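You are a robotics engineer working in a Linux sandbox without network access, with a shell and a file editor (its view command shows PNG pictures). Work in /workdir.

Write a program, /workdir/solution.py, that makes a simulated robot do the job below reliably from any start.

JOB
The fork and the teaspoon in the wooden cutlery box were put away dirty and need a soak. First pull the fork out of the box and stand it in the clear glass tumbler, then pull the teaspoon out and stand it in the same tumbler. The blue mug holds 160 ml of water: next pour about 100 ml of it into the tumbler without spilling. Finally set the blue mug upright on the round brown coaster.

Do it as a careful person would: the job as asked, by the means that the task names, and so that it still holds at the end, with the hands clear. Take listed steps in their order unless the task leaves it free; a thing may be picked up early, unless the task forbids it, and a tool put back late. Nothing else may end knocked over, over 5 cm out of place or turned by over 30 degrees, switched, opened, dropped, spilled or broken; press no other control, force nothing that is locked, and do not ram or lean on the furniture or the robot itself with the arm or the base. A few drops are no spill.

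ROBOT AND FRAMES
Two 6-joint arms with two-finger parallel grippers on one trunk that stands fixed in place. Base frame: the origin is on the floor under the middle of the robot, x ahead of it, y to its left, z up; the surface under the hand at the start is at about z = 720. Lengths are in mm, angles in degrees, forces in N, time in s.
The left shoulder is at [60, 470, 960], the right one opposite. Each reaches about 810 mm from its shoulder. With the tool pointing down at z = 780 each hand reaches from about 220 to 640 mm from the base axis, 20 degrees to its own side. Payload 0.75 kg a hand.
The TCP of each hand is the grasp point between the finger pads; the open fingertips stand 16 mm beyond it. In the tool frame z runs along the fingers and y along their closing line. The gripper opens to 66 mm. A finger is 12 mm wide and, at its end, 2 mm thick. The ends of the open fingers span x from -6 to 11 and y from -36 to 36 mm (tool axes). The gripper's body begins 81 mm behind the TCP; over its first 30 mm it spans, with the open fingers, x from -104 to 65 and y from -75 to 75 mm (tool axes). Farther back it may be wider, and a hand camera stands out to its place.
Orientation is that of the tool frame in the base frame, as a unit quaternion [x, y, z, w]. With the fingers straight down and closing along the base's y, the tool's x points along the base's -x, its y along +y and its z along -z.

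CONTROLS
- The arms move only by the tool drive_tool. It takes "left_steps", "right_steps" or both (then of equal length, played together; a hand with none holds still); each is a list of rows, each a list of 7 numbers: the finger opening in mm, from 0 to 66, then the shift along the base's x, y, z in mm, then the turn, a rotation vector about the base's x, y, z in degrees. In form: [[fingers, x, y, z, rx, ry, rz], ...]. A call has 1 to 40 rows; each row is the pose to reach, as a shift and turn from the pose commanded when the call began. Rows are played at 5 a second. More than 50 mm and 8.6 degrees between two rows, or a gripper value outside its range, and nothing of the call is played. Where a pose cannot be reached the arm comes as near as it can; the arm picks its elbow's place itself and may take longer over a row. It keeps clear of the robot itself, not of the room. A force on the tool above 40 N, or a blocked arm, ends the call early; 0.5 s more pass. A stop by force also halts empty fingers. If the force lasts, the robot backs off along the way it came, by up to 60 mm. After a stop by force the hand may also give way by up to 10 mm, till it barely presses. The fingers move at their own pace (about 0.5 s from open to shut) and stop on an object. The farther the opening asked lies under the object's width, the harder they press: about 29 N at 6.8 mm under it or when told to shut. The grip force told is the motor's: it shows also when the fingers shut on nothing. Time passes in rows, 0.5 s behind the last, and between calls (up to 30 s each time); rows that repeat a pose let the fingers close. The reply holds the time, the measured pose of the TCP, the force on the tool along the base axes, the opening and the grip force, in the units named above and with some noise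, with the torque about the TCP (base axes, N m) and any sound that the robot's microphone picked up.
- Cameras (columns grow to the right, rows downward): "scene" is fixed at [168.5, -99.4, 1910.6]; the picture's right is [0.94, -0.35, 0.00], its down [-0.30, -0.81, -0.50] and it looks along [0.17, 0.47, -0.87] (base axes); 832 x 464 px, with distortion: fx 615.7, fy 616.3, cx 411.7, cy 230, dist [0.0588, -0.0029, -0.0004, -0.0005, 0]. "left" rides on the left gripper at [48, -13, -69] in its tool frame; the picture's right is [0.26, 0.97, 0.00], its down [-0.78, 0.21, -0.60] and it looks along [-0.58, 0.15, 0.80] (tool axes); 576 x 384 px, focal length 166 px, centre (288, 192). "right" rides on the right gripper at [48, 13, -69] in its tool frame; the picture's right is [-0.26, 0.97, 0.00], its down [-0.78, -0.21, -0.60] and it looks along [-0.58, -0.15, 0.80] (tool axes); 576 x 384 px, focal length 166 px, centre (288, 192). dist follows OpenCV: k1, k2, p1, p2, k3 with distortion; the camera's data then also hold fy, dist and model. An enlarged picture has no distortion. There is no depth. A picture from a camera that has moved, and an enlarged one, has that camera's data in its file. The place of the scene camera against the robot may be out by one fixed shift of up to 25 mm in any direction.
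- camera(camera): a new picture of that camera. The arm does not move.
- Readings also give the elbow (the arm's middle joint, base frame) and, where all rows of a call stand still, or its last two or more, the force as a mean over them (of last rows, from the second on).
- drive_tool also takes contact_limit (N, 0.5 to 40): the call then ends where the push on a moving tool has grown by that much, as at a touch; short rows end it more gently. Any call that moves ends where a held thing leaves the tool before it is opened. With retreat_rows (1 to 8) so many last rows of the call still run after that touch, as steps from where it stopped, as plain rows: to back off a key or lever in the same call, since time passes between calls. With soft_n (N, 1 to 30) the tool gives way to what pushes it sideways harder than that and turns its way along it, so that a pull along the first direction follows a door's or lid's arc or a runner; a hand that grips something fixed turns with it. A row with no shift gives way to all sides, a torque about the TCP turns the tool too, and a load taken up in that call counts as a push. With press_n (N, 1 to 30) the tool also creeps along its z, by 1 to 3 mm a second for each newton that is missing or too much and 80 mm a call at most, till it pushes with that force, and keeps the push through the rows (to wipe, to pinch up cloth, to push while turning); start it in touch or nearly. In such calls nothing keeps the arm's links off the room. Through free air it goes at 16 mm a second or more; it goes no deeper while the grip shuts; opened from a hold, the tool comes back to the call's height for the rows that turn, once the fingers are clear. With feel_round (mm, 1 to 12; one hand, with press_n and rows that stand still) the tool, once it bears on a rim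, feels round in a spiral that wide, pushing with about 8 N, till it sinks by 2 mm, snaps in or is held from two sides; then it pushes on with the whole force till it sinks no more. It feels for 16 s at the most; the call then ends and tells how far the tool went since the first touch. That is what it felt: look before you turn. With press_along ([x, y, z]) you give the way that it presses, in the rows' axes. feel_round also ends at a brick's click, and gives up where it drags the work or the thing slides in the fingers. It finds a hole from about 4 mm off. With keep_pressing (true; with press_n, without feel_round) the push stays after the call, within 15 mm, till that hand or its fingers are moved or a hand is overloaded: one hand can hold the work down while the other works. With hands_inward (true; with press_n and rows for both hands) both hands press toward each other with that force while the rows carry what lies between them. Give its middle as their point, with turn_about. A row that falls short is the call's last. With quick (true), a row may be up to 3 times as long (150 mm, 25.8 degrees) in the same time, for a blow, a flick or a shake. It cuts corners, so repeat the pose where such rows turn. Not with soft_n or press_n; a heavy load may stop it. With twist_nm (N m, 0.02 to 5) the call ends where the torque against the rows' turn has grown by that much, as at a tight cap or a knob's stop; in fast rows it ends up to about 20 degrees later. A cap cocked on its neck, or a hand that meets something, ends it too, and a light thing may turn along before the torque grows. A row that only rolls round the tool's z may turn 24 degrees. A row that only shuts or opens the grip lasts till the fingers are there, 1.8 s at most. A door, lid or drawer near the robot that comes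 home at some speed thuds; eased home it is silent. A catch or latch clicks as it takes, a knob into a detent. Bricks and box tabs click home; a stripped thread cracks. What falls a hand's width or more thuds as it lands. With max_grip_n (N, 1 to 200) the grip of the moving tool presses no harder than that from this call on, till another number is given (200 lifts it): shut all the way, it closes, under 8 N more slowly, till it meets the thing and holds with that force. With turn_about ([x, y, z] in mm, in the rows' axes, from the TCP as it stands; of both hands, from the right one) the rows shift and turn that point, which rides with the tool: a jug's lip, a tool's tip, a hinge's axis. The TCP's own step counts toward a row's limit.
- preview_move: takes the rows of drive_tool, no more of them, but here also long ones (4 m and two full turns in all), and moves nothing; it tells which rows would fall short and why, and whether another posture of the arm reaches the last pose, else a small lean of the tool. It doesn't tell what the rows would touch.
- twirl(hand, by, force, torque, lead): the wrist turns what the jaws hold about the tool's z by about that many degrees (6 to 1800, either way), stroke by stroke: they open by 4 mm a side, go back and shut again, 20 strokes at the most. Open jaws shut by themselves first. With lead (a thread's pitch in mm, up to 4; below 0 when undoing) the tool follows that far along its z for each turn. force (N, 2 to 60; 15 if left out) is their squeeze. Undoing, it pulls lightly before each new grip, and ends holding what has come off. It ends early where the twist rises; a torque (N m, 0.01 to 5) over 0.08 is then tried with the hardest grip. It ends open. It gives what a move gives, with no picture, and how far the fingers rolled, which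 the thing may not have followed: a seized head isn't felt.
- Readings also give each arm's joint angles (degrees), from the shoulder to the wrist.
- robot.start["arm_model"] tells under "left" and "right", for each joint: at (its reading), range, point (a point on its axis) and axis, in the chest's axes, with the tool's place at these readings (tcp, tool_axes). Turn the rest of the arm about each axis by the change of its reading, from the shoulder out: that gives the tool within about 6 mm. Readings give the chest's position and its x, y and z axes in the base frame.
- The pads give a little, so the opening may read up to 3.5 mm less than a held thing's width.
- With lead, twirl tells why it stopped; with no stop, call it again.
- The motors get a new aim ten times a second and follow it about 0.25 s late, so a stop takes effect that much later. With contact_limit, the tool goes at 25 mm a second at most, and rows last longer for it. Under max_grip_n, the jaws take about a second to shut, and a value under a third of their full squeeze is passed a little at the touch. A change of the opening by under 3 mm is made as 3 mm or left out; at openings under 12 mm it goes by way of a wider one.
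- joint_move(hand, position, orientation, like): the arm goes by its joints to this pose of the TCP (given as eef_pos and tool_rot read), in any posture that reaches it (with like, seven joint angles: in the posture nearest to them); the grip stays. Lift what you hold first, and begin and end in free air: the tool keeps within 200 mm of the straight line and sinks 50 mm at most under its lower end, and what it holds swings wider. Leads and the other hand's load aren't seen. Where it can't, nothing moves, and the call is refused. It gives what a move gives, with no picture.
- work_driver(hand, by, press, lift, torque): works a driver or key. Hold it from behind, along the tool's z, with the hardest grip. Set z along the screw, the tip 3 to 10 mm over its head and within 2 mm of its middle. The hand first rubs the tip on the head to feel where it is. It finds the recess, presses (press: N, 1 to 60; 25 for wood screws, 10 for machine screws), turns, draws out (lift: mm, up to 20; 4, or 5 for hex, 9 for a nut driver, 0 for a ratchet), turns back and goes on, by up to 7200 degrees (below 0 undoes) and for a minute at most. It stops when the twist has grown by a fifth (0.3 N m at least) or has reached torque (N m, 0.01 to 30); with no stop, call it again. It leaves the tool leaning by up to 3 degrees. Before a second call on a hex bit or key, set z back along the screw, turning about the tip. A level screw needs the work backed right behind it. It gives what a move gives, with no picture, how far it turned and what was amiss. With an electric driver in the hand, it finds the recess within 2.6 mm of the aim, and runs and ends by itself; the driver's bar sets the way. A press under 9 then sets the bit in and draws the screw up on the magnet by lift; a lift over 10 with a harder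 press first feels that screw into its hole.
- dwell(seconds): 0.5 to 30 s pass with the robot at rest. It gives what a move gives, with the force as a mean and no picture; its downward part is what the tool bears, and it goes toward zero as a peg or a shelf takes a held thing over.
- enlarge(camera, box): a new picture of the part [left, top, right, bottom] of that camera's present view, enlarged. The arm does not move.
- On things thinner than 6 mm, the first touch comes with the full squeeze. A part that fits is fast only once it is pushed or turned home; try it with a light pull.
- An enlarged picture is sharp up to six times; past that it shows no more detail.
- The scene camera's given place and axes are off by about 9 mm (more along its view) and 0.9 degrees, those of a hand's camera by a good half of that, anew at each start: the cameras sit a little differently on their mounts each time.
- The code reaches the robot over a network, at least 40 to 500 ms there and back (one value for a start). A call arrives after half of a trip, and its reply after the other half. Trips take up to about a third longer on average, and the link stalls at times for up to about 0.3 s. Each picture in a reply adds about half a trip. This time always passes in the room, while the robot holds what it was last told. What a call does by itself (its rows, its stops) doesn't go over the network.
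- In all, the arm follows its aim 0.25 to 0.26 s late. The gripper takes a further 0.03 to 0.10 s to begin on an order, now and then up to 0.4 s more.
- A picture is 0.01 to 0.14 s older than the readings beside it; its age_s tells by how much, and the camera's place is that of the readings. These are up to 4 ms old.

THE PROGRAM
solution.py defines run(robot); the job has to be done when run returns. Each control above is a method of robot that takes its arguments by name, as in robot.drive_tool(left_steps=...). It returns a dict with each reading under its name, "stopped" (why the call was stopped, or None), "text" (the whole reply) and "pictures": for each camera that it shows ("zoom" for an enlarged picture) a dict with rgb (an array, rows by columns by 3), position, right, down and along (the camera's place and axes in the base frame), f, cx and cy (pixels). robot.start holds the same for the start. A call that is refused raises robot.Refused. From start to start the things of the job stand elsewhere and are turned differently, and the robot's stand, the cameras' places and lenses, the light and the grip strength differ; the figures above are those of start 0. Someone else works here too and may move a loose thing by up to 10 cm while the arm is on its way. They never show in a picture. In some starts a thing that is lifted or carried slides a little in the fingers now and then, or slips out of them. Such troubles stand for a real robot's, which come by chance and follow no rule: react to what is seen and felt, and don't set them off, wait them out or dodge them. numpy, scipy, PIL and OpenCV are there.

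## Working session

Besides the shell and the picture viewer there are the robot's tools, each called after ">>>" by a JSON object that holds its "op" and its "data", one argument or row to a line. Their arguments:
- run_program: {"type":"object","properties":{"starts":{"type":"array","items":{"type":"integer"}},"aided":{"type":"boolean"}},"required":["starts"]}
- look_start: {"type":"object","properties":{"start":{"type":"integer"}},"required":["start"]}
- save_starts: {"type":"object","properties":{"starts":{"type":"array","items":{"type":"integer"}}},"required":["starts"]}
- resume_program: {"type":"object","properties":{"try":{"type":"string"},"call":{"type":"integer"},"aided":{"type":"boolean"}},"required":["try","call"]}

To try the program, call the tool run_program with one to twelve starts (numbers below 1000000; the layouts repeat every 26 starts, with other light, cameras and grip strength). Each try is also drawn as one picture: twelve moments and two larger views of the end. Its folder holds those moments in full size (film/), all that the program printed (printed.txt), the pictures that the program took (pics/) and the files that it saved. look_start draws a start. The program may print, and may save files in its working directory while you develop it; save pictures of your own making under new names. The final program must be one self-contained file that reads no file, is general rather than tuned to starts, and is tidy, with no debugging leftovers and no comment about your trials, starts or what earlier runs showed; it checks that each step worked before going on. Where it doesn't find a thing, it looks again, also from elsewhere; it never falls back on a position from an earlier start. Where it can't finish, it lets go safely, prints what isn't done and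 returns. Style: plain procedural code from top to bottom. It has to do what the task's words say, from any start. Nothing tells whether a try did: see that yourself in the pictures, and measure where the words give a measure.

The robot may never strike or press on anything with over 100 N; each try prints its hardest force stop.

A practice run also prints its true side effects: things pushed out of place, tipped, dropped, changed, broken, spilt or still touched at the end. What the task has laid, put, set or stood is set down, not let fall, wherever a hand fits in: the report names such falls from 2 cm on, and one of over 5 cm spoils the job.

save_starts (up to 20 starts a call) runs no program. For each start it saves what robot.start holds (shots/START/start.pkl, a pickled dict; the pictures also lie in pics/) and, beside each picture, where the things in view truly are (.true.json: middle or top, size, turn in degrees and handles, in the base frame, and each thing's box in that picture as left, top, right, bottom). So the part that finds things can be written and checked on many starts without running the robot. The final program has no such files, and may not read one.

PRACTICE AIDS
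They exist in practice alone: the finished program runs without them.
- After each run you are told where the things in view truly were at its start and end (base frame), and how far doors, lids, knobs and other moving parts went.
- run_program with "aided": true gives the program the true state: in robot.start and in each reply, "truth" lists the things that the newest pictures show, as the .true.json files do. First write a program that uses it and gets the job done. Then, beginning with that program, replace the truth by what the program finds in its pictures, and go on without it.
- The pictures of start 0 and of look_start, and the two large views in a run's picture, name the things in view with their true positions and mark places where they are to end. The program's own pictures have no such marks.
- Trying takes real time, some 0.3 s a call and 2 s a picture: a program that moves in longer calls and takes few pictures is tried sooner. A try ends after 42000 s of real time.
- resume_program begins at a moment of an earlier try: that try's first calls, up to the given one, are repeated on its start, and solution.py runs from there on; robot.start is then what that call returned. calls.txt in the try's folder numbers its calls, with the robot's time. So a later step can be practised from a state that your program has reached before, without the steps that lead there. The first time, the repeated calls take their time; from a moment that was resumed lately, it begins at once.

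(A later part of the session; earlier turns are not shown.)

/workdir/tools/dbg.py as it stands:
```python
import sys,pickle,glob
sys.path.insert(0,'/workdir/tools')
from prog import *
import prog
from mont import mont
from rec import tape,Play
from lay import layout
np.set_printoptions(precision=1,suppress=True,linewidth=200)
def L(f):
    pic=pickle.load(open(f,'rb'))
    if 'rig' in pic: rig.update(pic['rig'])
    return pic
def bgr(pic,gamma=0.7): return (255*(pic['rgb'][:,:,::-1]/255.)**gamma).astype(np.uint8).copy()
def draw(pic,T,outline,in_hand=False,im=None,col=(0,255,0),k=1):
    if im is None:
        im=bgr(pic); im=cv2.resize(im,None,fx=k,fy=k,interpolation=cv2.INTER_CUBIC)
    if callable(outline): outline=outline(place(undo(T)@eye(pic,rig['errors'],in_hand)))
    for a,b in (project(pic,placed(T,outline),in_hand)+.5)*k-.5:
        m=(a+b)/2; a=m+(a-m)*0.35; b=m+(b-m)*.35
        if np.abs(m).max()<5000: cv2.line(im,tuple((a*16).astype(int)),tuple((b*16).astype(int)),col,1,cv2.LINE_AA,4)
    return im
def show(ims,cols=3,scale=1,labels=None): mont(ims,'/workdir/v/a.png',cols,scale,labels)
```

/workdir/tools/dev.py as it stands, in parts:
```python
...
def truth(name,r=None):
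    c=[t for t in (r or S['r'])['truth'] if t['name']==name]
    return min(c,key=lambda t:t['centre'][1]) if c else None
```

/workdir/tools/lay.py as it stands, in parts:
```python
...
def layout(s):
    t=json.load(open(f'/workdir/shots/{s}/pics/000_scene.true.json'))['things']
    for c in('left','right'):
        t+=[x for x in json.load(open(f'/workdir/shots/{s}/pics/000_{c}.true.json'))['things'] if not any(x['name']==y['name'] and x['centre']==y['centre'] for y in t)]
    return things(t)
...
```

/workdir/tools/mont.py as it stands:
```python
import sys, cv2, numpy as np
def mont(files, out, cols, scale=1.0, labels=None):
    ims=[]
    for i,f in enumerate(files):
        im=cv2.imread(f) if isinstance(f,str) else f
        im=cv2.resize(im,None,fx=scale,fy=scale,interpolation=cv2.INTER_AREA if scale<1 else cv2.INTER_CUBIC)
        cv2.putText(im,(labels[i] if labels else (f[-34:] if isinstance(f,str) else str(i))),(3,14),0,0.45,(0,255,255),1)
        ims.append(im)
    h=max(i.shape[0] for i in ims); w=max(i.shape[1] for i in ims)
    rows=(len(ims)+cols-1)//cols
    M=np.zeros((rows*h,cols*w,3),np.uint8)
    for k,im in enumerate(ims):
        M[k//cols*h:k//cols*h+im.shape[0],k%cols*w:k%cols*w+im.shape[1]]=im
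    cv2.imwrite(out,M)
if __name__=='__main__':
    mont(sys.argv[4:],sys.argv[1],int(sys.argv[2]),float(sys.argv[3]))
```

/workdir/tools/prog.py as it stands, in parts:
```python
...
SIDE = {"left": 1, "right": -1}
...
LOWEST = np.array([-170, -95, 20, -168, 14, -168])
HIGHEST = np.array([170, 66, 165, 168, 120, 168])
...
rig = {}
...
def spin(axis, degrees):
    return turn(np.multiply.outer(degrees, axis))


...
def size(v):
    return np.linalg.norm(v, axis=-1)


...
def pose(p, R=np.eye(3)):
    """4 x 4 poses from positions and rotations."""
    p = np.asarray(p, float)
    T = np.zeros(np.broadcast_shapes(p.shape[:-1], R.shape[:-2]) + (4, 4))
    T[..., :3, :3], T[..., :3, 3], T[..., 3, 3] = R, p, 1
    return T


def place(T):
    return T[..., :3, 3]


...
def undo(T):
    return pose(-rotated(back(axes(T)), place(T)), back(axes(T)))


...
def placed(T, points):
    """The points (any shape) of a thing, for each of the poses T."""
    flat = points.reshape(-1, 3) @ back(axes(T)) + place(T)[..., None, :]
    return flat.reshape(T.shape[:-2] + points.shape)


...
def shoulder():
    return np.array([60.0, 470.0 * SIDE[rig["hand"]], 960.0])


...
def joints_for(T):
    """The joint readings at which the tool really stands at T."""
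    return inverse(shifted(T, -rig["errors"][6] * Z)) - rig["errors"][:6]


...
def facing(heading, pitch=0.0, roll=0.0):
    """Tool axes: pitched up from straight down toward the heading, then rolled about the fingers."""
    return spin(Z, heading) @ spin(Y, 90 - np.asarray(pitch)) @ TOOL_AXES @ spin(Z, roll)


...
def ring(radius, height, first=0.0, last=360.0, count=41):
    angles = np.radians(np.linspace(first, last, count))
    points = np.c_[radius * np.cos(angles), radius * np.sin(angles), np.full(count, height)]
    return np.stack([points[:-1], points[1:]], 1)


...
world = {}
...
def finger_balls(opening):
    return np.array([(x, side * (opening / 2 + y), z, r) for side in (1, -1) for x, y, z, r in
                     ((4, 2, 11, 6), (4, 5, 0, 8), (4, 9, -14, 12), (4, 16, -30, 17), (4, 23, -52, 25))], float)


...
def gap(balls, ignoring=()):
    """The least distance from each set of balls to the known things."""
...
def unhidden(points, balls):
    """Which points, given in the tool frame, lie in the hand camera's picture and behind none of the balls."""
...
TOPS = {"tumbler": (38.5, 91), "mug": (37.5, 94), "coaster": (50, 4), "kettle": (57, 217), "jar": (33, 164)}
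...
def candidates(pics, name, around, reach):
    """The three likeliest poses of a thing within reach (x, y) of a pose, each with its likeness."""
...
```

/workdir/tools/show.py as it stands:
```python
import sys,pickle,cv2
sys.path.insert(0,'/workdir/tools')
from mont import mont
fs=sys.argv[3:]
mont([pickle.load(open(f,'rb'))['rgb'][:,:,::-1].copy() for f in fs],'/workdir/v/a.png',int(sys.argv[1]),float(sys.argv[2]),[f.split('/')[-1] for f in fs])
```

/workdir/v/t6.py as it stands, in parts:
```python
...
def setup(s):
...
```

>>> {"op": "run_program", "data": {
  "starts": [0,1,2,4,6,8,11,16,20,24],
  "aided": true
}}

```text
start 0: the program ran to its end; ended at 62 s after 51 calls; force stops 0; side effects: none; picture: runs/016_start0/film.png
truly, at the start (base frame, mm): fork middle [621.0, 496.0, 804.0], turned 96.0 degrees; tumbler middle [307.0, 390.0, 766.0], turned -58.0 degrees; teaspoon middle [669.0, 487.0, 784.0], turned -86.0 degrees; mug middle [272.0, 622.0, 767.0], turned 57.0 degrees; coaster middle [447.0, 511.0, 723.0], turned 102.0 degrees; kettle lid middle [416.0, 215.0, 935.0], turned to -0.0 degrees (shut 0.0, open 82.0); silver pickup picture middle [454.0, -413.0, 720.0], its own corners [[326.0, -317.0, 720.0], [327.0, -512.0, 720.0], [582.0, -510.0, 720.0], [581.0, -315.0, 720.0]], 100% lying open; purple brochure page middle [475.0, -423.0, 720.0], its own corners [[336.0, -530.0, 720.0], [625.0, -516.0, 720.0], [615.0, -316.0, 720.0], [326.0, -331.0, 721.0]], 100% lying open; black pickup picture middle [487.0, -427.0, 721.0], its own corners [[349.0, -546.0, 720.0], [644.0, -518.0, 720.0], [625.0, -309.0, 720.0], [329.0, -337.0, 721.0]], 100% lying open; lid middle [448.0, 777.0, 873.0], turned -75.0 degrees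; kettle middle [394.0, 200.0, 835.0], turned -145.0 degrees; large picture frame middle [475.0, -737.0, 727.0], turned 98.0 degrees; grey frame glass middle [475.0, -737.0, 727.0], turned 98.0 degrees; spotted backing board middle [475.0, -737.0, 724.0], turned 98.0 degrees
truly, at the end (base frame, mm): fork middle [621.0, 496.0, 804.0], turned 96.0 degrees; tumbler middle [307.0, 390.0, 766.0], turned -58.0 degrees; teaspoon middle [669.0, 487.0, 784.0], turned -86.0 degrees; mug middle [272.0, 622.0, 767.0], turned 57.0 degrees; coaster middle [447.0, 511.0, 723.0], turned 102.0 degrees; kettle lid middle [416.0, 215.0, 935.0], turned to -0.0 degrees (shut 0.0, open 82.0); lid middle [448.0, 777.0, 873.0], turned -75.0 degrees; kettle middle [394.0, 200.0, 835.0], turned -145.0 degrees
truly, parts that move: kettle lid turns from 0 (shut) to 82 (open) degrees: -0 at the start, -0 to -0 on the way, -0 at the end; kettle switch turns from 0 (shut) to 14 (open) degrees: -0 at the start, -0 to -0 on the way, -0 at the end
fingers 0.87
fingers 0.87

start 1: the program ran to its end; ended at 39 s after 27 calls; force stops 0; side effects: none; picture: runs/016_start1/film.png
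truly, at the start (base frame, mm): fork middle [577.0, -63.0, 804.0], turned 90.0 degrees; tumbler middle [265.0, -172.0, 766.0], turned 53.0 degrees; teaspoon middle [624.0, -77.0, 784.0], turned -92.0 degrees; mug middle [295.0, 115.0, 767.0], turned -154.0 degrees; coaster middle [451.0, -13.0, 723.0], turned -137.0 degrees; lid middle [432.0, 234.0, 873.0], turned -80.0 degrees; kettle lid middle [346.0, -415.0, 935.0], turned to -0.0 degrees (shut 0.0, open 82.0); coffee jar middle [432.0, 234.0, 801.0], turned -80.0 degrees; kettle middle [322.0, -428.0, 835.0], turned -150.0 degrees; sugar bowl lid middle [577.0, 193.0, 796.0], turned -70.0 degrees; cutlery box middle [600.0, -87.0, 767.0], turned -90.0 degrees; kettle base middle [348.0, -413.0, 730.0], turned -90.0 degrees; sugar bowl middle [577.0, 193.0, 752.0], turned -70.0 degrees; water bottle middle [462.0, 374.0, 826.0], turned -90.0 degrees; mug middle [282.0, 346.0, 767.0], turned -90.0 degrees; lid middle [587.0, 353.0, 827.0], turned -85.0 degrees
truly, at the end (base frame, mm): fork middle [577.0, -63.0, 804.0], turned 90.0 degrees; tumbler middle [265.0, -172.0, 766.0], turned 53.0 degrees; teaspoon middle [624.0, -77.0, 784.0], turned -92.0 degrees; mug middle [295.0, 115.0, 767.0], turned -154.0 degrees; coaster middle [451.0, -13.0, 723.0], turned -137.0 degrees; kettle lid middle [346.0, -415.0, 935.0], turned to -0.0 degrees (shut 0.0, open 82.0); kettle middle [322.0, -428.0, 835.0], turned -150.0 degrees; lid middle [432.0, 234.0, 873.0], turned -80.0 degrees; water bottle middle [462.0, 374.0, 826.0], turned -90.0 degrees; mug middle [282.0, 346.0, 767.0], turned -90.0 degrees; kettle base middle [348.0, -413.0, 730.0], turned -90.0 degrees; lid middle [587.0, 353.0, 827.0], turned -85.0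 degrees; coffee jar middle [432.0, 234.0, 801.0], turned -80.0 degrees
truly, parts that move: kettle lid turns from 0 (shut) to 82 (open) degrees: -0 at the start, -0 to -0 on the way, -0 at the end
fingers 0.84

start 2: the program ran to its end; ended at 47 s after 27 calls; force stops 0; side effects: none; picture: runs/016_start2/film.png
truly, at the start (base frame, mm): fork middle [588.0, -307.0, 804.0], turned 85.0 degrees; tumbler middle [276.0, -310.0, 766.0], turned 177.0 degrees; teaspoon middle [634.0, -325.0, 784.0], turned -97.0 degrees; mug middle [330.0, -91.0, 767.0], turned -180.0 degrees; coaster middle [459.0, -224.0, 723.0], turned -176.0 degrees; kettle lid middle [339.0, -493.0, 935.0], turned to -0.0 degrees (shut 0.0, open 82.0); lid middle [470.0, 2.0, 873.0], turned -85.0 degrees; lid middle [513.0, 138.0, 930.0], turned -95.0 degrees; coffee jar middle [470.0, 2.0, 801.0], turned -85.0 degrees; mug middle [331.0, 127.0, 767.0], turned -95.0 degrees; kettle middle [315.0, -504.0, 835.0], turned -155.0 degrees; water bottle middle [513.0, 138.0, 826.0], turned -95.0 degrees; kettle base middle [342.0, -491.0, 730.0], turned -95.0 degrees; sugar bowl lid middle [611.0, -52.0, 796.0], turned -75.0 degrees; lid middle [636.0, 107.0, 827.0], turned -90.0 degrees; sugar bowl middle [611.0, -52.0, 752.0], turned -75.0 degrees
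truly, at the end (base frame, mm): fork middle [588.0, -307.0, 804.0], turned 85.0 degrees; tumbler middle [276.0, -310.0, 766.0], turned 177.0 degrees; teaspoon middle [634.0, -325.0, 784.0], turned -97.0 degrees; mug middle [330.0, -91.0, 767.0], turned -180.0 degrees; coaster middle [459.0, -224.0, 723.0], turned -176.0 degrees; kettle lid middle [339.0, -493.0, 935.0], turned to -0.0 degrees (shut 0.0, open 82.0); kettle middle [315.0, -504.0, 835.0], turned -155.0 degrees; kettle base middle [342.0, -491.0, 730.0], turned -95.0 degrees; lid middle [513.0, 138.0, 930.0], turned -95.0 degrees
truly, parts that move: kettle lid turns from 0 (shut) to 82 (open) degrees: -0 at the start, -0 to -0 on the way, -0 at the end
fingers 0.85

start 4: the program ran to its end; ended at 37 s after 27 calls; force stops 0; side effects: none; picture: runs/016_start4/film.png
truly, at the start (base frame, mm): fork middle [584.0, -274.0, 804.0], turned 86.0 degrees; tumbler middle [260.0, -237.0, 766.0], turned 40.0 degrees; teaspoon middle [630.0, -291.0, 784.0], turned -96.0 degrees; mug middle [258.0, -11.0, 767.0], turned -73.0 degrees; coaster middle [425.0, -271.0, 723.0], turned 150.0 degrees; kettle lid middle [336.0, -489.0, 935.0], turned to -0.0 degrees (shut 0.0, open 82.0); kettle middle [312.0, -500.0, 835.0], turned -155.0 degrees; kettle base middle [339.0, -487.0, 730.0], turned -95.0 degrees; water bottle middle [503.0, 170.0, 826.0], turned -95.0 degrees; cutlery box middle [606.0, -300.0, 767.0], turned -95.0 degrees; mug middle [322.0, 156.0, 767.0], turned -95.0 degrees
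truly, at the end (base frame, mm): fork middle [584.0, -274.0, 804.0], turned 86.0 degrees; tumbler middle [260.0, -237.0, 766.0], turned 40.0 degrees; teaspoon middle [630.0, -291.0, 784.0], turned -96.0 degrees; mug middle [258.0, -11.0, 767.0], turned -73.0 degrees; coaster middle [425.0, -271.0, 723.0], turned 150.0 degrees; kettle lid middle [336.0, -489.0, 935.0], turned to -0.0 degrees (shut 0.0, open 82.0); kettle middle [312.0, -500.0, 835.0], turned -155.0 degrees; kettle base middle [339.0, -487.0, 730.0], turned -95.0 degrees
truly, parts that move: kettle lid turns from 0 (shut) to 82 (open) degrees: -0 at the start, -0 to -0 on the way, -0 at the end
fingers 0.90

start 6: the program ran to its end; ended at 36 s after 27 calls; force stops 0; side effects: none; picture: runs/016_start6/film.png
truly, at the start (base frame, mm): fork middle [565.0, -181.0, 804.0], turned 96.0 degrees; tumbler middle [332.0, -227.0, 766.0], turned 113.0 degrees; teaspoon middle [613.0, -189.0, 784.0], turned -86.0 degrees; mug middle [280.0, -48.0, 767.0], turned 100.0 degrees; coaster middle [400.0, -64.0, 723.0], turned 87.0 degrees; kettle lid middle [357.0, -411.0, 935.0], turned to -0.0 degrees (shut 0.0, open 82.0); lid middle [390.0, 99.0, 873.0], turned -74.0 degrees; kettle middle [335.0, -426.0, 835.0], turned -144.0 degrees; lid middle [405.0, 241.0, 930.0], turned -84.0 degrees; coffee jar middle [390.0, 99.0, 801.0], turned -74.0 degrees; kettle base middle [359.0, -409.0, 730.0], turned -84.0 degrees; water bottle middle [405.0, 241.0, 826.0], turned -84.0 degrees; mug middle [229.0, 195.0, 767.0], turned -84.0 degrees; sugar bowl lid middle [538.0, 74.0, 796.0], turned -64.0 degrees; cutlery box middle [591.0, -202.0, 767.0], turned -84.0 degrees; lid middle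 [532.0, 234.0, 827.0], turned -79.0 degrees
truly, at the end (base frame, mm): fork middle [565.0, -181.0, 804.0], turned 96.0 degrees; tumbler middle [332.0, -227.0, 766.0], turned 113.0 degrees; teaspoon middle [613.0, -189.0, 784.0], turned -86.0 degrees; mug middle [280.0, -48.0, 767.0], turned 100.0 degrees; coaster middle [400.0, -64.0, 723.0], turned 87.0 degrees; kettle lid middle [357.0, -411.0, 935.0], turned to -0.0 degrees (shut 0.0, open 82.0); lid middle [405.0, 241.0, 930.0], turned -84.0 degrees; kettle middle [335.0, -426.0, 835.0], turned -144.0 degrees; water bottle middle [405.0, 241.0, 826.0], turned -84.0 degrees; kettle base middle [359.0, -409.0, 730.0], turned -84.0 degrees
truly, parts that move: kettle lid turns from 0 (shut) to 82 (open) degrees: -0 at the start, -0 to -0 on the way, -0 at the end
fingers 0.80

start 8: the program ran to its end; ended at 42 s after 27 calls; force stops 0; side effects: none; picture: runs/016_start8/film.png
truly, at the start (base frame, mm): fork middle [572.0, -134.0, 804.0], turned 85.0 degrees; tumbler middle [451.0, -161.0, 766.0], turned 78.0 degrees; teaspoon middle [617.0, -152.0, 784.0], turned -97.0 degrees; mug middle [276.0, -6.0, 767.0], turned -66.0 degrees; coaster middle [429.0, -10.0, 723.0], turned 136.0 degrees; lid middle [454.0, 174.0, 873.0], turned -85.0 degrees; kettle lid middle [311.0, -450.0, 935.0], turned to -0.0 degrees (shut 0.0, open 82.0); coffee jar middle [454.0, 174.0, 801.0], turned -85.0 degrees; lid middle [496.0, 311.0, 930.0], turned -95.0 degrees; sugar bowl lid middle [594.0, 121.0, 796.0], turned -75.0 degrees; water bottle middle [496.0, 311.0, 826.0], turned -95.0 degrees; mug middle [315.0, 300.0, 767.0], turned -95.0 degrees; sugar bowl middle [594.0, 121.0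, 752.0], turned -75.0 degrees; kettle middle [287.0, -462.0, 835.0], turned -154.0 degrees; lid middle [619.0, 280.0, 827.0], turned -90.0 degrees; cutlery box middle [592.0, -160.0, 767.0], turned -95.0 degrees
truly, at the end (base frame, mm): fork middle [572.0, -134.0, 804.0], turned 85.0 degrees; tumbler middle [451.0, -161.0, 766.0], turned 78.0 degrees; teaspoon middle [617.0, -152.0, 784.0], turned -97.0 degrees; mug middle [276.0, -6.0, 767.0], turned -66.0 degrees; coaster middle [429.0, -10.0, 723.0], turned 136.0 degrees; kettle lid middle [311.0, -450.0, 935.0], turned to -0.0 degrees (shut 0.0, open 82.0); lid middle [496.0, 311.0, 930.0], turned -95.0 degrees; kettle middle [287.0, -462.0, 835.0], turned -154.0 degrees; mug middle [315.0, 300.0, 767.0], turned -95.0 degrees; kettle base middle [314.0, -446.0, 730.0], turned -95.0 degrees; water bottle middle [496.0, 311.0, 826.0], turned -95.0 degrees; lid middle [454.0, 174.0, 873.0], turned -85.0 degrees
truly, parts that move: kettle lid turns from 0 (shut) to 82 (open) degrees: -0 at the start, -0 to -0 on the way, -0 at the end
fingers 0.88

start 11: the program ran to its end; ended at 48 s after 27 calls; force stops 0; side effects: none; picture: runs/016_start11/film.png
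truly, at the start (base frame, mm): fork middle [525.0, -279.0, 804.0], turned 84.0 degrees; tumbler middle [216.0, -238.0, 766.0], turned 104.0 degrees; teaspoon middle [570.0, -297.0, 784.0], turned -98.0 degrees; mug middle [252.0, -29.0, 767.0], turned -125.0 degrees; coaster middle [406.0, -230.0, 723.0], turned 82.0 degrees; kettle base middle [277.0, -446.0, 730.0], turned -96.0 degrees; mug middle [275.0, 159.0, 767.0], turned -96.0 degrees; kettle switch middle [527.0, -550.0, 784.0], turned to -0.0 degrees (shut 0.0, open 14.0); kettle middle [495.0, -651.0, 806.0], turned 64.0 degrees; kettle lid middle [478.0, -728.0, 874.0], turned to -0.0 degrees (shut 0.0, open 82.0); lid middle [457.0, 167.0, 930.0], turned -96.0 degrees; water bottle middle [457.0, 167.0, 826.0], turned -96.0 degrees; cutlery box middle [545.0, -305.0, 767.0], turned -96.0 degrees
truly, at the end (base frame, mm): fork middle [525.0, -279.0, 804.0], turned 84.0 degrees; tumbler middle [216.0, -238.0, 766.0], turned 104.0 degrees; teaspoon middle [570.0, -297.0, 784.0], turned -98.0 degrees; mug middle [252.0, -29.0, 767.0], turned -125.0 degrees; coaster middle [406.0, -230.0, 723.0], turned 82.0 degrees; lid middle [457.0, 167.0, 930.0], turned -96.0 degrees; kettle base middle [277.0, -446.0, 730.0], turned -96.0 degrees; kettle lid middle [478.0, -728.0, 874.0], turned to -0.0 degrees (shut 0.0, open 82.0); kettle switch middle [527.0, -550.0, 784.0], turned to -0.0 degrees (shut 0.0, open 14.0); kettle middle [495.0, -651.0, 806.0], turned 64.0 degrees
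truly, parts that move: kettle switch turns from 0 (shut) to 14 (open) degrees: -0 at the start, -0 to -0 on the way, -0 at the end; kettle lid turns from 0 (shut) to 82 (open) degrees: -0 at the start, -0 to -0 on the way, -0 at the end
fingers 0.84

start 16: the program ran to its end; ended at 37 s after 27 calls; force stops 0; side effects: none; picture: runs/016_start16/film.png
truly, at the start (base frame, mm): fork middle [582.0, -214.0, 804.0], turned 92.0 degrees; tumbler middle [270.0, -119.0, 766.0], turned 79.0 degrees; teaspoon middle [630.0, -226.0, 784.0], turned -90.0 degrees; mug middle [278.0, 25.0, 767.0], turned 21.0 degrees; coaster middle [428.0, -67.0, 723.0], turned 100.0 degrees; lid middle [428.0, 78.0, 873.0], turned -78.0 degrees; kettle lid middle [358.0, -427.0, 935.0], turned to -0.0 degrees (shut 0.0, open 82.0); lid middle [455.0, 219.0, 930.0], turned -88.0 degrees; coffee jar middle [428.0, 78.0, 801.0], turned -78.0 degrees; water bottle middle [455.0, 219.0, 826.0], turned -88.0 degrees; kettle middle [335.0, -441.0, 835.0], turned -148.0 degrees; mug middle [275.0, 186.0, 767.0], turned -88.0 degrees; lid middle [580.0, 203.0, 827.0], turned -83.0 degrees; sugar bowl lid middle [575.0, 42.0, 796.0], turned -68.0 degrees; kettle base middle [360.0, -425.0, 730.0], turned -88.0 degrees; sugar bowl middle [575.0, 42.0, 752.0], turned -68.0 degrees
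truly, at the end (base frame, mm): fork middle [582.0, -214.0, 804.0], turned 92.0 degrees; tumbler middle [270.0, -119.0, 766.0], turned 79.0 degrees; teaspoon middle [630.0, -226.0, 784.0], turned -90.0 degrees; mug middle [278.0, 25.0, 767.0], turned 21.0 degrees; coaster middle [428.0, -67.0, 723.0], turned 100.0 degrees; kettle lid middle [358.0, -427.0, 935.0], turned to -0.0 degrees (shut 0.0, open 82.0); kettle middle [335.0, -441.0, 835.0], turned -148.0 degrees; lid middle [455.0, 219.0, 930.0], turned -88.0 degrees; kettle base middle [360.0, -425.0, 730.0], turned -88.0 degrees; water bottle middle [455.0, 219.0, 826.0], turned -88.0 degrees
truly, parts that move: kettle lid turns from 0 (shut) to 82 (open) degrees: -0 at the start, -0 to -0 on the way, -0 at the end
fingers 0.88

start 20: the program ran to its end; ended at 37 s after 27 calls; force stops 0; side effects: none; picture: runs/016_start20/film.png
truly, at the start (base frame, mm): fork middle [589.0, -177.0, 804.0], turned 88.0 degrees; tumbler middle [414.0, -244.0, 766.0], turned 5.0 degrees; teaspoon middle [636.0, -192.0, 784.0], turned -94.0 degrees; mug middle [277.0, -26.0, 767.0], turned -74.0 degrees; coaster middle [447.0, -37.0, 723.0], turned -140.0 degrees; kettle lid middle [349.0, -439.0, 935.0], turned to -0.0 degrees (shut 0.0, open 82.0); lid middle [454.0, 124.0, 873.0], turned -82.0 degrees; coffee jar middle [454.0, 124.0, 801.0], turned -82.0 degrees; lid middle [489.0, 263.0, 930.0], turned -92.0 degrees; kettle middle [326.0, -450.0, 835.0], turned -152.0 degrees; mug middle [308.0, 242.0, 767.0], turned -92.0 degrees; water bottle middle [489.0, 263.0, 826.0], turned -92.0 degrees; sugar bowl lid middle [598.0, 79.0, 796.0], turned -72.0 degrees; kettle base middle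 [352.0, -436.0, 730.0], turned -92.0 degrees; sugar bowl middle [598.0, 79.0, 752.0], turned -72.0 degrees; lid middle [613.0, 239.0, 827.0], turned -87.0 degrees
truly, at the end (base frame, mm): fork middle [589.0, -177.0, 804.0], turned 88.0 degrees; tumbler middle [414.0, -244.0, 766.0], turned 5.0 degrees; teaspoon middle [636.0, -192.0, 784.0], turned -94.0 degrees; mug middle [277.0, -26.0, 767.0], turned -74.0 degrees; coaster middle [447.0, -37.0, 723.0], turned -140.0 degrees; kettle lid middle [349.0, -439.0, 935.0], turned to -0.0 degrees (shut 0.0, open 82.0); kettle middle [326.0, -450.0, 835.0], turned -152.0 degrees; lid middle [489.0, 263.0, 930.0], turned -92.0 degrees; kettle base middle [352.0, -436.0, 730.0], turned -92.0 degrees; mug middle [308.0, 242.0, 767.0], turned -92.0 degrees; water bottle middle [489.0, 263.0, 826.0], turned -92.0 degrees
truly, parts that move: kettle lid turns from 0 (shut) to 82 (open) degrees: -0 at the start, -0 to -0 on the way, -0 at the end
fingers 0.85

start 24: the program ran to its end; ended at 36 s after 27 calls; force stops 0; side effects: none; picture: runs/016_start24/film.png
truly, at the start (base frame, mm): fork middle [609.0, -156.0, 804.0], turned 90.0 degrees; tumbler middle [339.0, -121.0, 766.0], turned 136.0 degrees; teaspoon middle [656.0, -170.0, 784.0], turned -92.0 degrees; mug middle [269.0, 114.0, 767.0], turned -86.0 degrees; coaster middle [479.0, 24.0, 723.0], turned 177.0 degrees; lid middle [463.0, 140.0, 873.0], turned -80.0 degrees; lid middle [494.0, 280.0, 930.0], turned -90.0 degrees; coffee jar middle [463.0, 140.0, 801.0], turned -80.0 degrees; mug middle [313.0, 253.0, 767.0], turned -90.0 degrees; water bottle middle [494.0, 280.0, 826.0], turned -90.0 degrees; sugar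 bowl lid middle [608.0, 100.0, 796.0], turned -70.0 degrees; silver pickup picture middle [357.0, -945.0, 720.0], its own corners [[239.0, -836.0, 720.0], [221.0, -1030.0, 720.0], [475.0, -1053.0, 720.0], [493.0, -859.0, 720.0]], 100% lying open; lid middle [618.0, 260.0, 827.0], turned -85.0 degrees; purple brochure page middle [377.0, -957.0, 720.0], its own corners [[228.0, -1050.0, 720.0], [517.0, -1063.0, 720.0], [526.0, -863.0, 720.0], [237.0, -850.0, 721.0]], 100% lying open; sugar bowl middle [608.0, 100.0, 752.0], turned -70.0 degrees; black pickup picture middle [388.0, -962.0, 721.0], its own corners [[239.0, -1066.0, 720.0], [536.0, -1067.0, 720.0], [537.0, -857.0, 720.0], [240.0, -856.0, 721.0]], 100% lying open
truly, at the end (base frame, mm): fork middle [609.0, -156.0, 804.0], turned 90.0 degrees; tumbler middle [339.0, -121.0, 766.0], turned 136.0 degrees; teaspoon middle [656.0, -170.0, 784.0], turned -92.0 degrees; mug middle [269.0, 114.0, 767.0], turned -86.0 degrees; coaster middle [479.0, 24.0, 723.0], turned 177.0 degrees; kettle lid middle [378.0, -316.0, 935.0], turned to -0.0 degrees (shut 0.0, open 82.0); lid middle [494.0, 280.0, 930.0], turned -90.0 degrees; kettle middle [355.0, -328.0, 835.0], turned -150.0 degrees; mug middle [313.0, 253.0, 767.0], turned -90.0 degrees; water bottle middle [494.0, 280.0, 826.0], turned -90.0 degrees; kettle base middle [381.0, -314.0, 730.0], turned -90.0 degrees; lid middle [463.0, 140.0, 873.0], turned -80.0 degrees
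truly, parts that move: kettle lid turns from 0 (shut) to 82 (open) degrees: -0 at the start, -0 to -0 on the way, -0 at the end; kettle switch turns from 0 (shut) to 14 (open) degrees: -0 at the start, -0 to -0 on the way, -0 at the end
fingers 0.85
```

```bash
cd /workdir
cat > v/t9.py <<'E'
import sys,time; sys.path.insert(0,'tools')
from dbg import *
for s in (0,1,2,4,6,8,11,16,20,24):
  for hand in ('right','left'):
    pics=[L(f) for f in sorted(glob.glob(f'runs/016_start{s}/*_{hand}.pkl'))]
    if not pics: continue
    W=layout(s); W['box']=np.add(W['fork'][:2],[24,-23]); W['jar']=W.get('coffee jar',(448,777)); W.setdefault('kettle',(378,-316))
    mid=pose([430,450 if hand=='left' else -170,720]); out='%2d'%s
    for name in ('box','tumbler','mug','coaster','kettle','jar'):
        c=candidates(pics,name,mid,(264,480))
        out+=' | %s '%name[:3]+' '.join(('*%.2f(%d)'%(v,size(place(T)[:2]-W[name][:2])) if size(place(T)[:2]-W[name][:2])<35 else '%.2f'%v) for T,v in c[:2])
    print(out)
E
python3 v/t9.py; python3 tools/show.py 4 0.6 runs/016_start6/0*.pkl
```

```text
 0 | box 0.21 0.16 | tum 0.46 0.42 | mug 0.28 0.19 | coa 0.09 0.07 | ket *0.40(12) 0.28 | jar 0.02 0.00
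 0 | box *0.48(15) 0.25 | tum *0.53(10) 0.47 | mug 0.25 0.24 | coa *0.68(17) 0.19 | ket *0.71(16) 0.27 | jar *0.57(21) 0.02
 1 | box *0.34(15) 0.21 | tum 0.34 *0.34(21) | mug *0.53(30) 0.16 | coa 0.46 *0.38(23) | ket *0.40(17) 0.25 | jar *0.37(24) 0.27
 2 | box *0.52(27) 0.35 | tum 0.53 0.41 | mug *0.82(21) 0.31 | coa *0.81(20) 0.39 | ket *0.39(5) 0.25 | jar *0.58(31) 0.03
 4 | box *0.52(17) 0.35 | tum 0.53 0.43 | mug *0.93(13) 0.29 | coa *0.64(13) 0.31 | ket *0.40(2) 0.27 | jar 0.59 0.06
 6 | box *0.42(22) 0.42 | tum *0.56(26) 0.47 | mug *0.50(27) 0.16 | coa *0.34(26) 0.32 | ket *0.32(25) 0.25 | jar *0.34(10) 0.04
 8 | box *0.48(14) 0.42 | tum *0.83(12) 0.38 | mug *0.78(13) 0.20 | coa *0.56(4) 0.24 | ket *0.32(17) 0.24 | jar *0.35(22) 0.14
11 | box *0.65(14) 0.45 | tum 0.51 0.45 | mug *0.90(30) 0.28 | coa *0.62(30) 0.31 | ket 0.32 0.28 | jar 0.60 0.09
16 | box 0.47 0.35 | tum *0.57(26) 0.47 | mug *0.49(32) 0.27 | coa *0.40(32) 0.35 | ket *0.45(14) 0.25 | jar *0.35(29) 0.16
20 | box *0.66(21) *0.39(33) | tum *0.77(12) 0.50 | mug *0.81(18) 0.40 | coa *0.72(21) 0.20 | ket *0.48(5) 0.26 | jar *0.69(33) *0.15(24)
24 | box *0.51(11) 0.38 | tum *0.98(7) 0.54 | mug *0.73(15) 0.32 | coa *0.70(7) 0.24 | ket *0.62(14) 0.27 | jar *0.56(10) 0.27
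```

View /workdir/v/a.png

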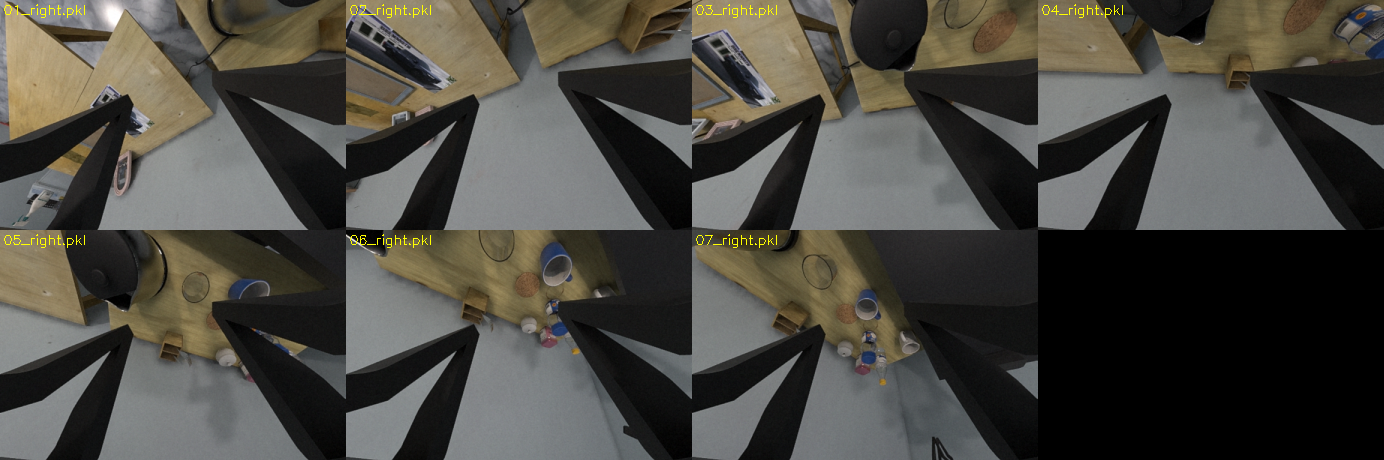

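```bash
cd /workdir && cat > v/t10.py <<'E'
import sys,time; sys.path.insert(0,'tools'); sys.path.insert(0,'v')
from dbg import *
from t6 import setup
lens={h:L(f'runs/016_start0/{n}_{h}.pkl')['lens'] for h,n in(('right','01'),('left','08'))}
stops=[(i,r,z,p,ro) for i in range(-30,71,10) for r,z in((260,1090),(300,1120),(380,1090),(440,1060)) for p in (-10,0,10) for ro in (0,)]
vis=[];keys=[]
for s in range(26):
    if s in(13,23): continue
    setup(s); rig['lens']=lens[rig['hand']]; sd=SIDE[rig['hand']]
    T=np.array([pose(shoulder()*[1,1,0]+spin(Z,-sd*i)@[r,0,z],facing(-sd*i,p,ro)) for i,r,z,p,ro in stops]); q=joints_for(T); ok=((q>LOWEST+4)&(q<HIGHEST-4)).all(1)
    for n in('box','tumbler','mug','coaster','kettle','jar'):
        if n not in world or (s==11 and n=='kettle'): continue
        r,h=TOPS.get(n,(55,95)); pts=placed(world[n],ring(r+12,h,count=13)[:,0])
        v=unhidden(placed(undo(T),pts),finger_balls(66))
        cam=place(T@rig['lens']); ray=pts[None,:,None]+(cam[:,None,None]-pts[None,:,None])*np.linspace(.05,.9,10)[:,None]
        v&=gap(np.concatenate([ray,0*ray[...,:1]],-1),[n,'fork','teaspoon','wall','table'])>0
        vis.append((v.mean(1)>.9)&ok); keys.append((s,n))
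vis=np.array(vis); ch=[]
for k in range(6):
    c=vis[:,ch].sum(1)[:,None]+vis; val=np.interp(c,[0,1,2,3,4],[0,5,7.5,8.5,8.6]).sum(0); val[ch]=0; ch.append(val.argmax())
for it in range(3):
  for k in range(6):
    o=ch[:k]+ch[k+1:]; c=vis[:,o].sum(1)[:,None]+vis; val=np.interp(c,[0,1,2,3,4],[0,5,7.5,8.5,8.6]).sum(0); val[o]=0; ch[k]=val.argmax()
print(sorted(stops[i] for i in ch)); c=vis[:,ch].sum(1); print(np.bincount(c),[(k,int(n)) for k,n in zip(keys,c) if n<2])
E
python3 v/t10.py
```

```text
[(20, 300, 1120, -10, 0), (30, 260, 1090, 10, 0), (50, 260, 1090, -10, 0), (60, 260, 1090, -10, 0), (60, 380, 1090, -10, 0), (70, 300, 1120, 10, 0)]
[ 0  2  3 34 74 14 12] [((0, 'mug'), 1), ((25, 'coaster'), 1)]
```

```bash
cd /workdir && sed -i 's/^stops=.*/stops=[(i,r,1100,p,0) for i,r,p in eval(sys.argv[1])]/; /^vis=np.array/,$d' v/t10.py && cat >> v/t10.py <<'E'
c=np.array(vis).sum(1); print(np.bincount(c),[(k,int(n)) for k,n in zip(keys,c) if n<2],ok)
E
python3 v/t10.py "[(-20,290,-5),(10,290,-8),(28,270,10),(48,260,-10),(62,270,-8),(60,380,-10),(70,300,10)]"; python3 v/t10.py "[(-20,280,-5),(15,280,-8),(30,280,10),(45,280,-10),(60,380,-10),(65,280,-5)]"
```

```text
[ 0  2 16 46 54  8 13] [((1, 'box'), 1), ((25, 'coaster'), 1)] [ True  True  True  True  True  True  True]
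[ 0  5 43 54 26 11] [((0, 'kettle'), 1), ((8, 'tumbler'), 1), ((21, 'coaster'), 1), ((25, 'tumbler'), 1), ((25, 'coaster'), 1)] [ True  True  True  True  True  True]
```

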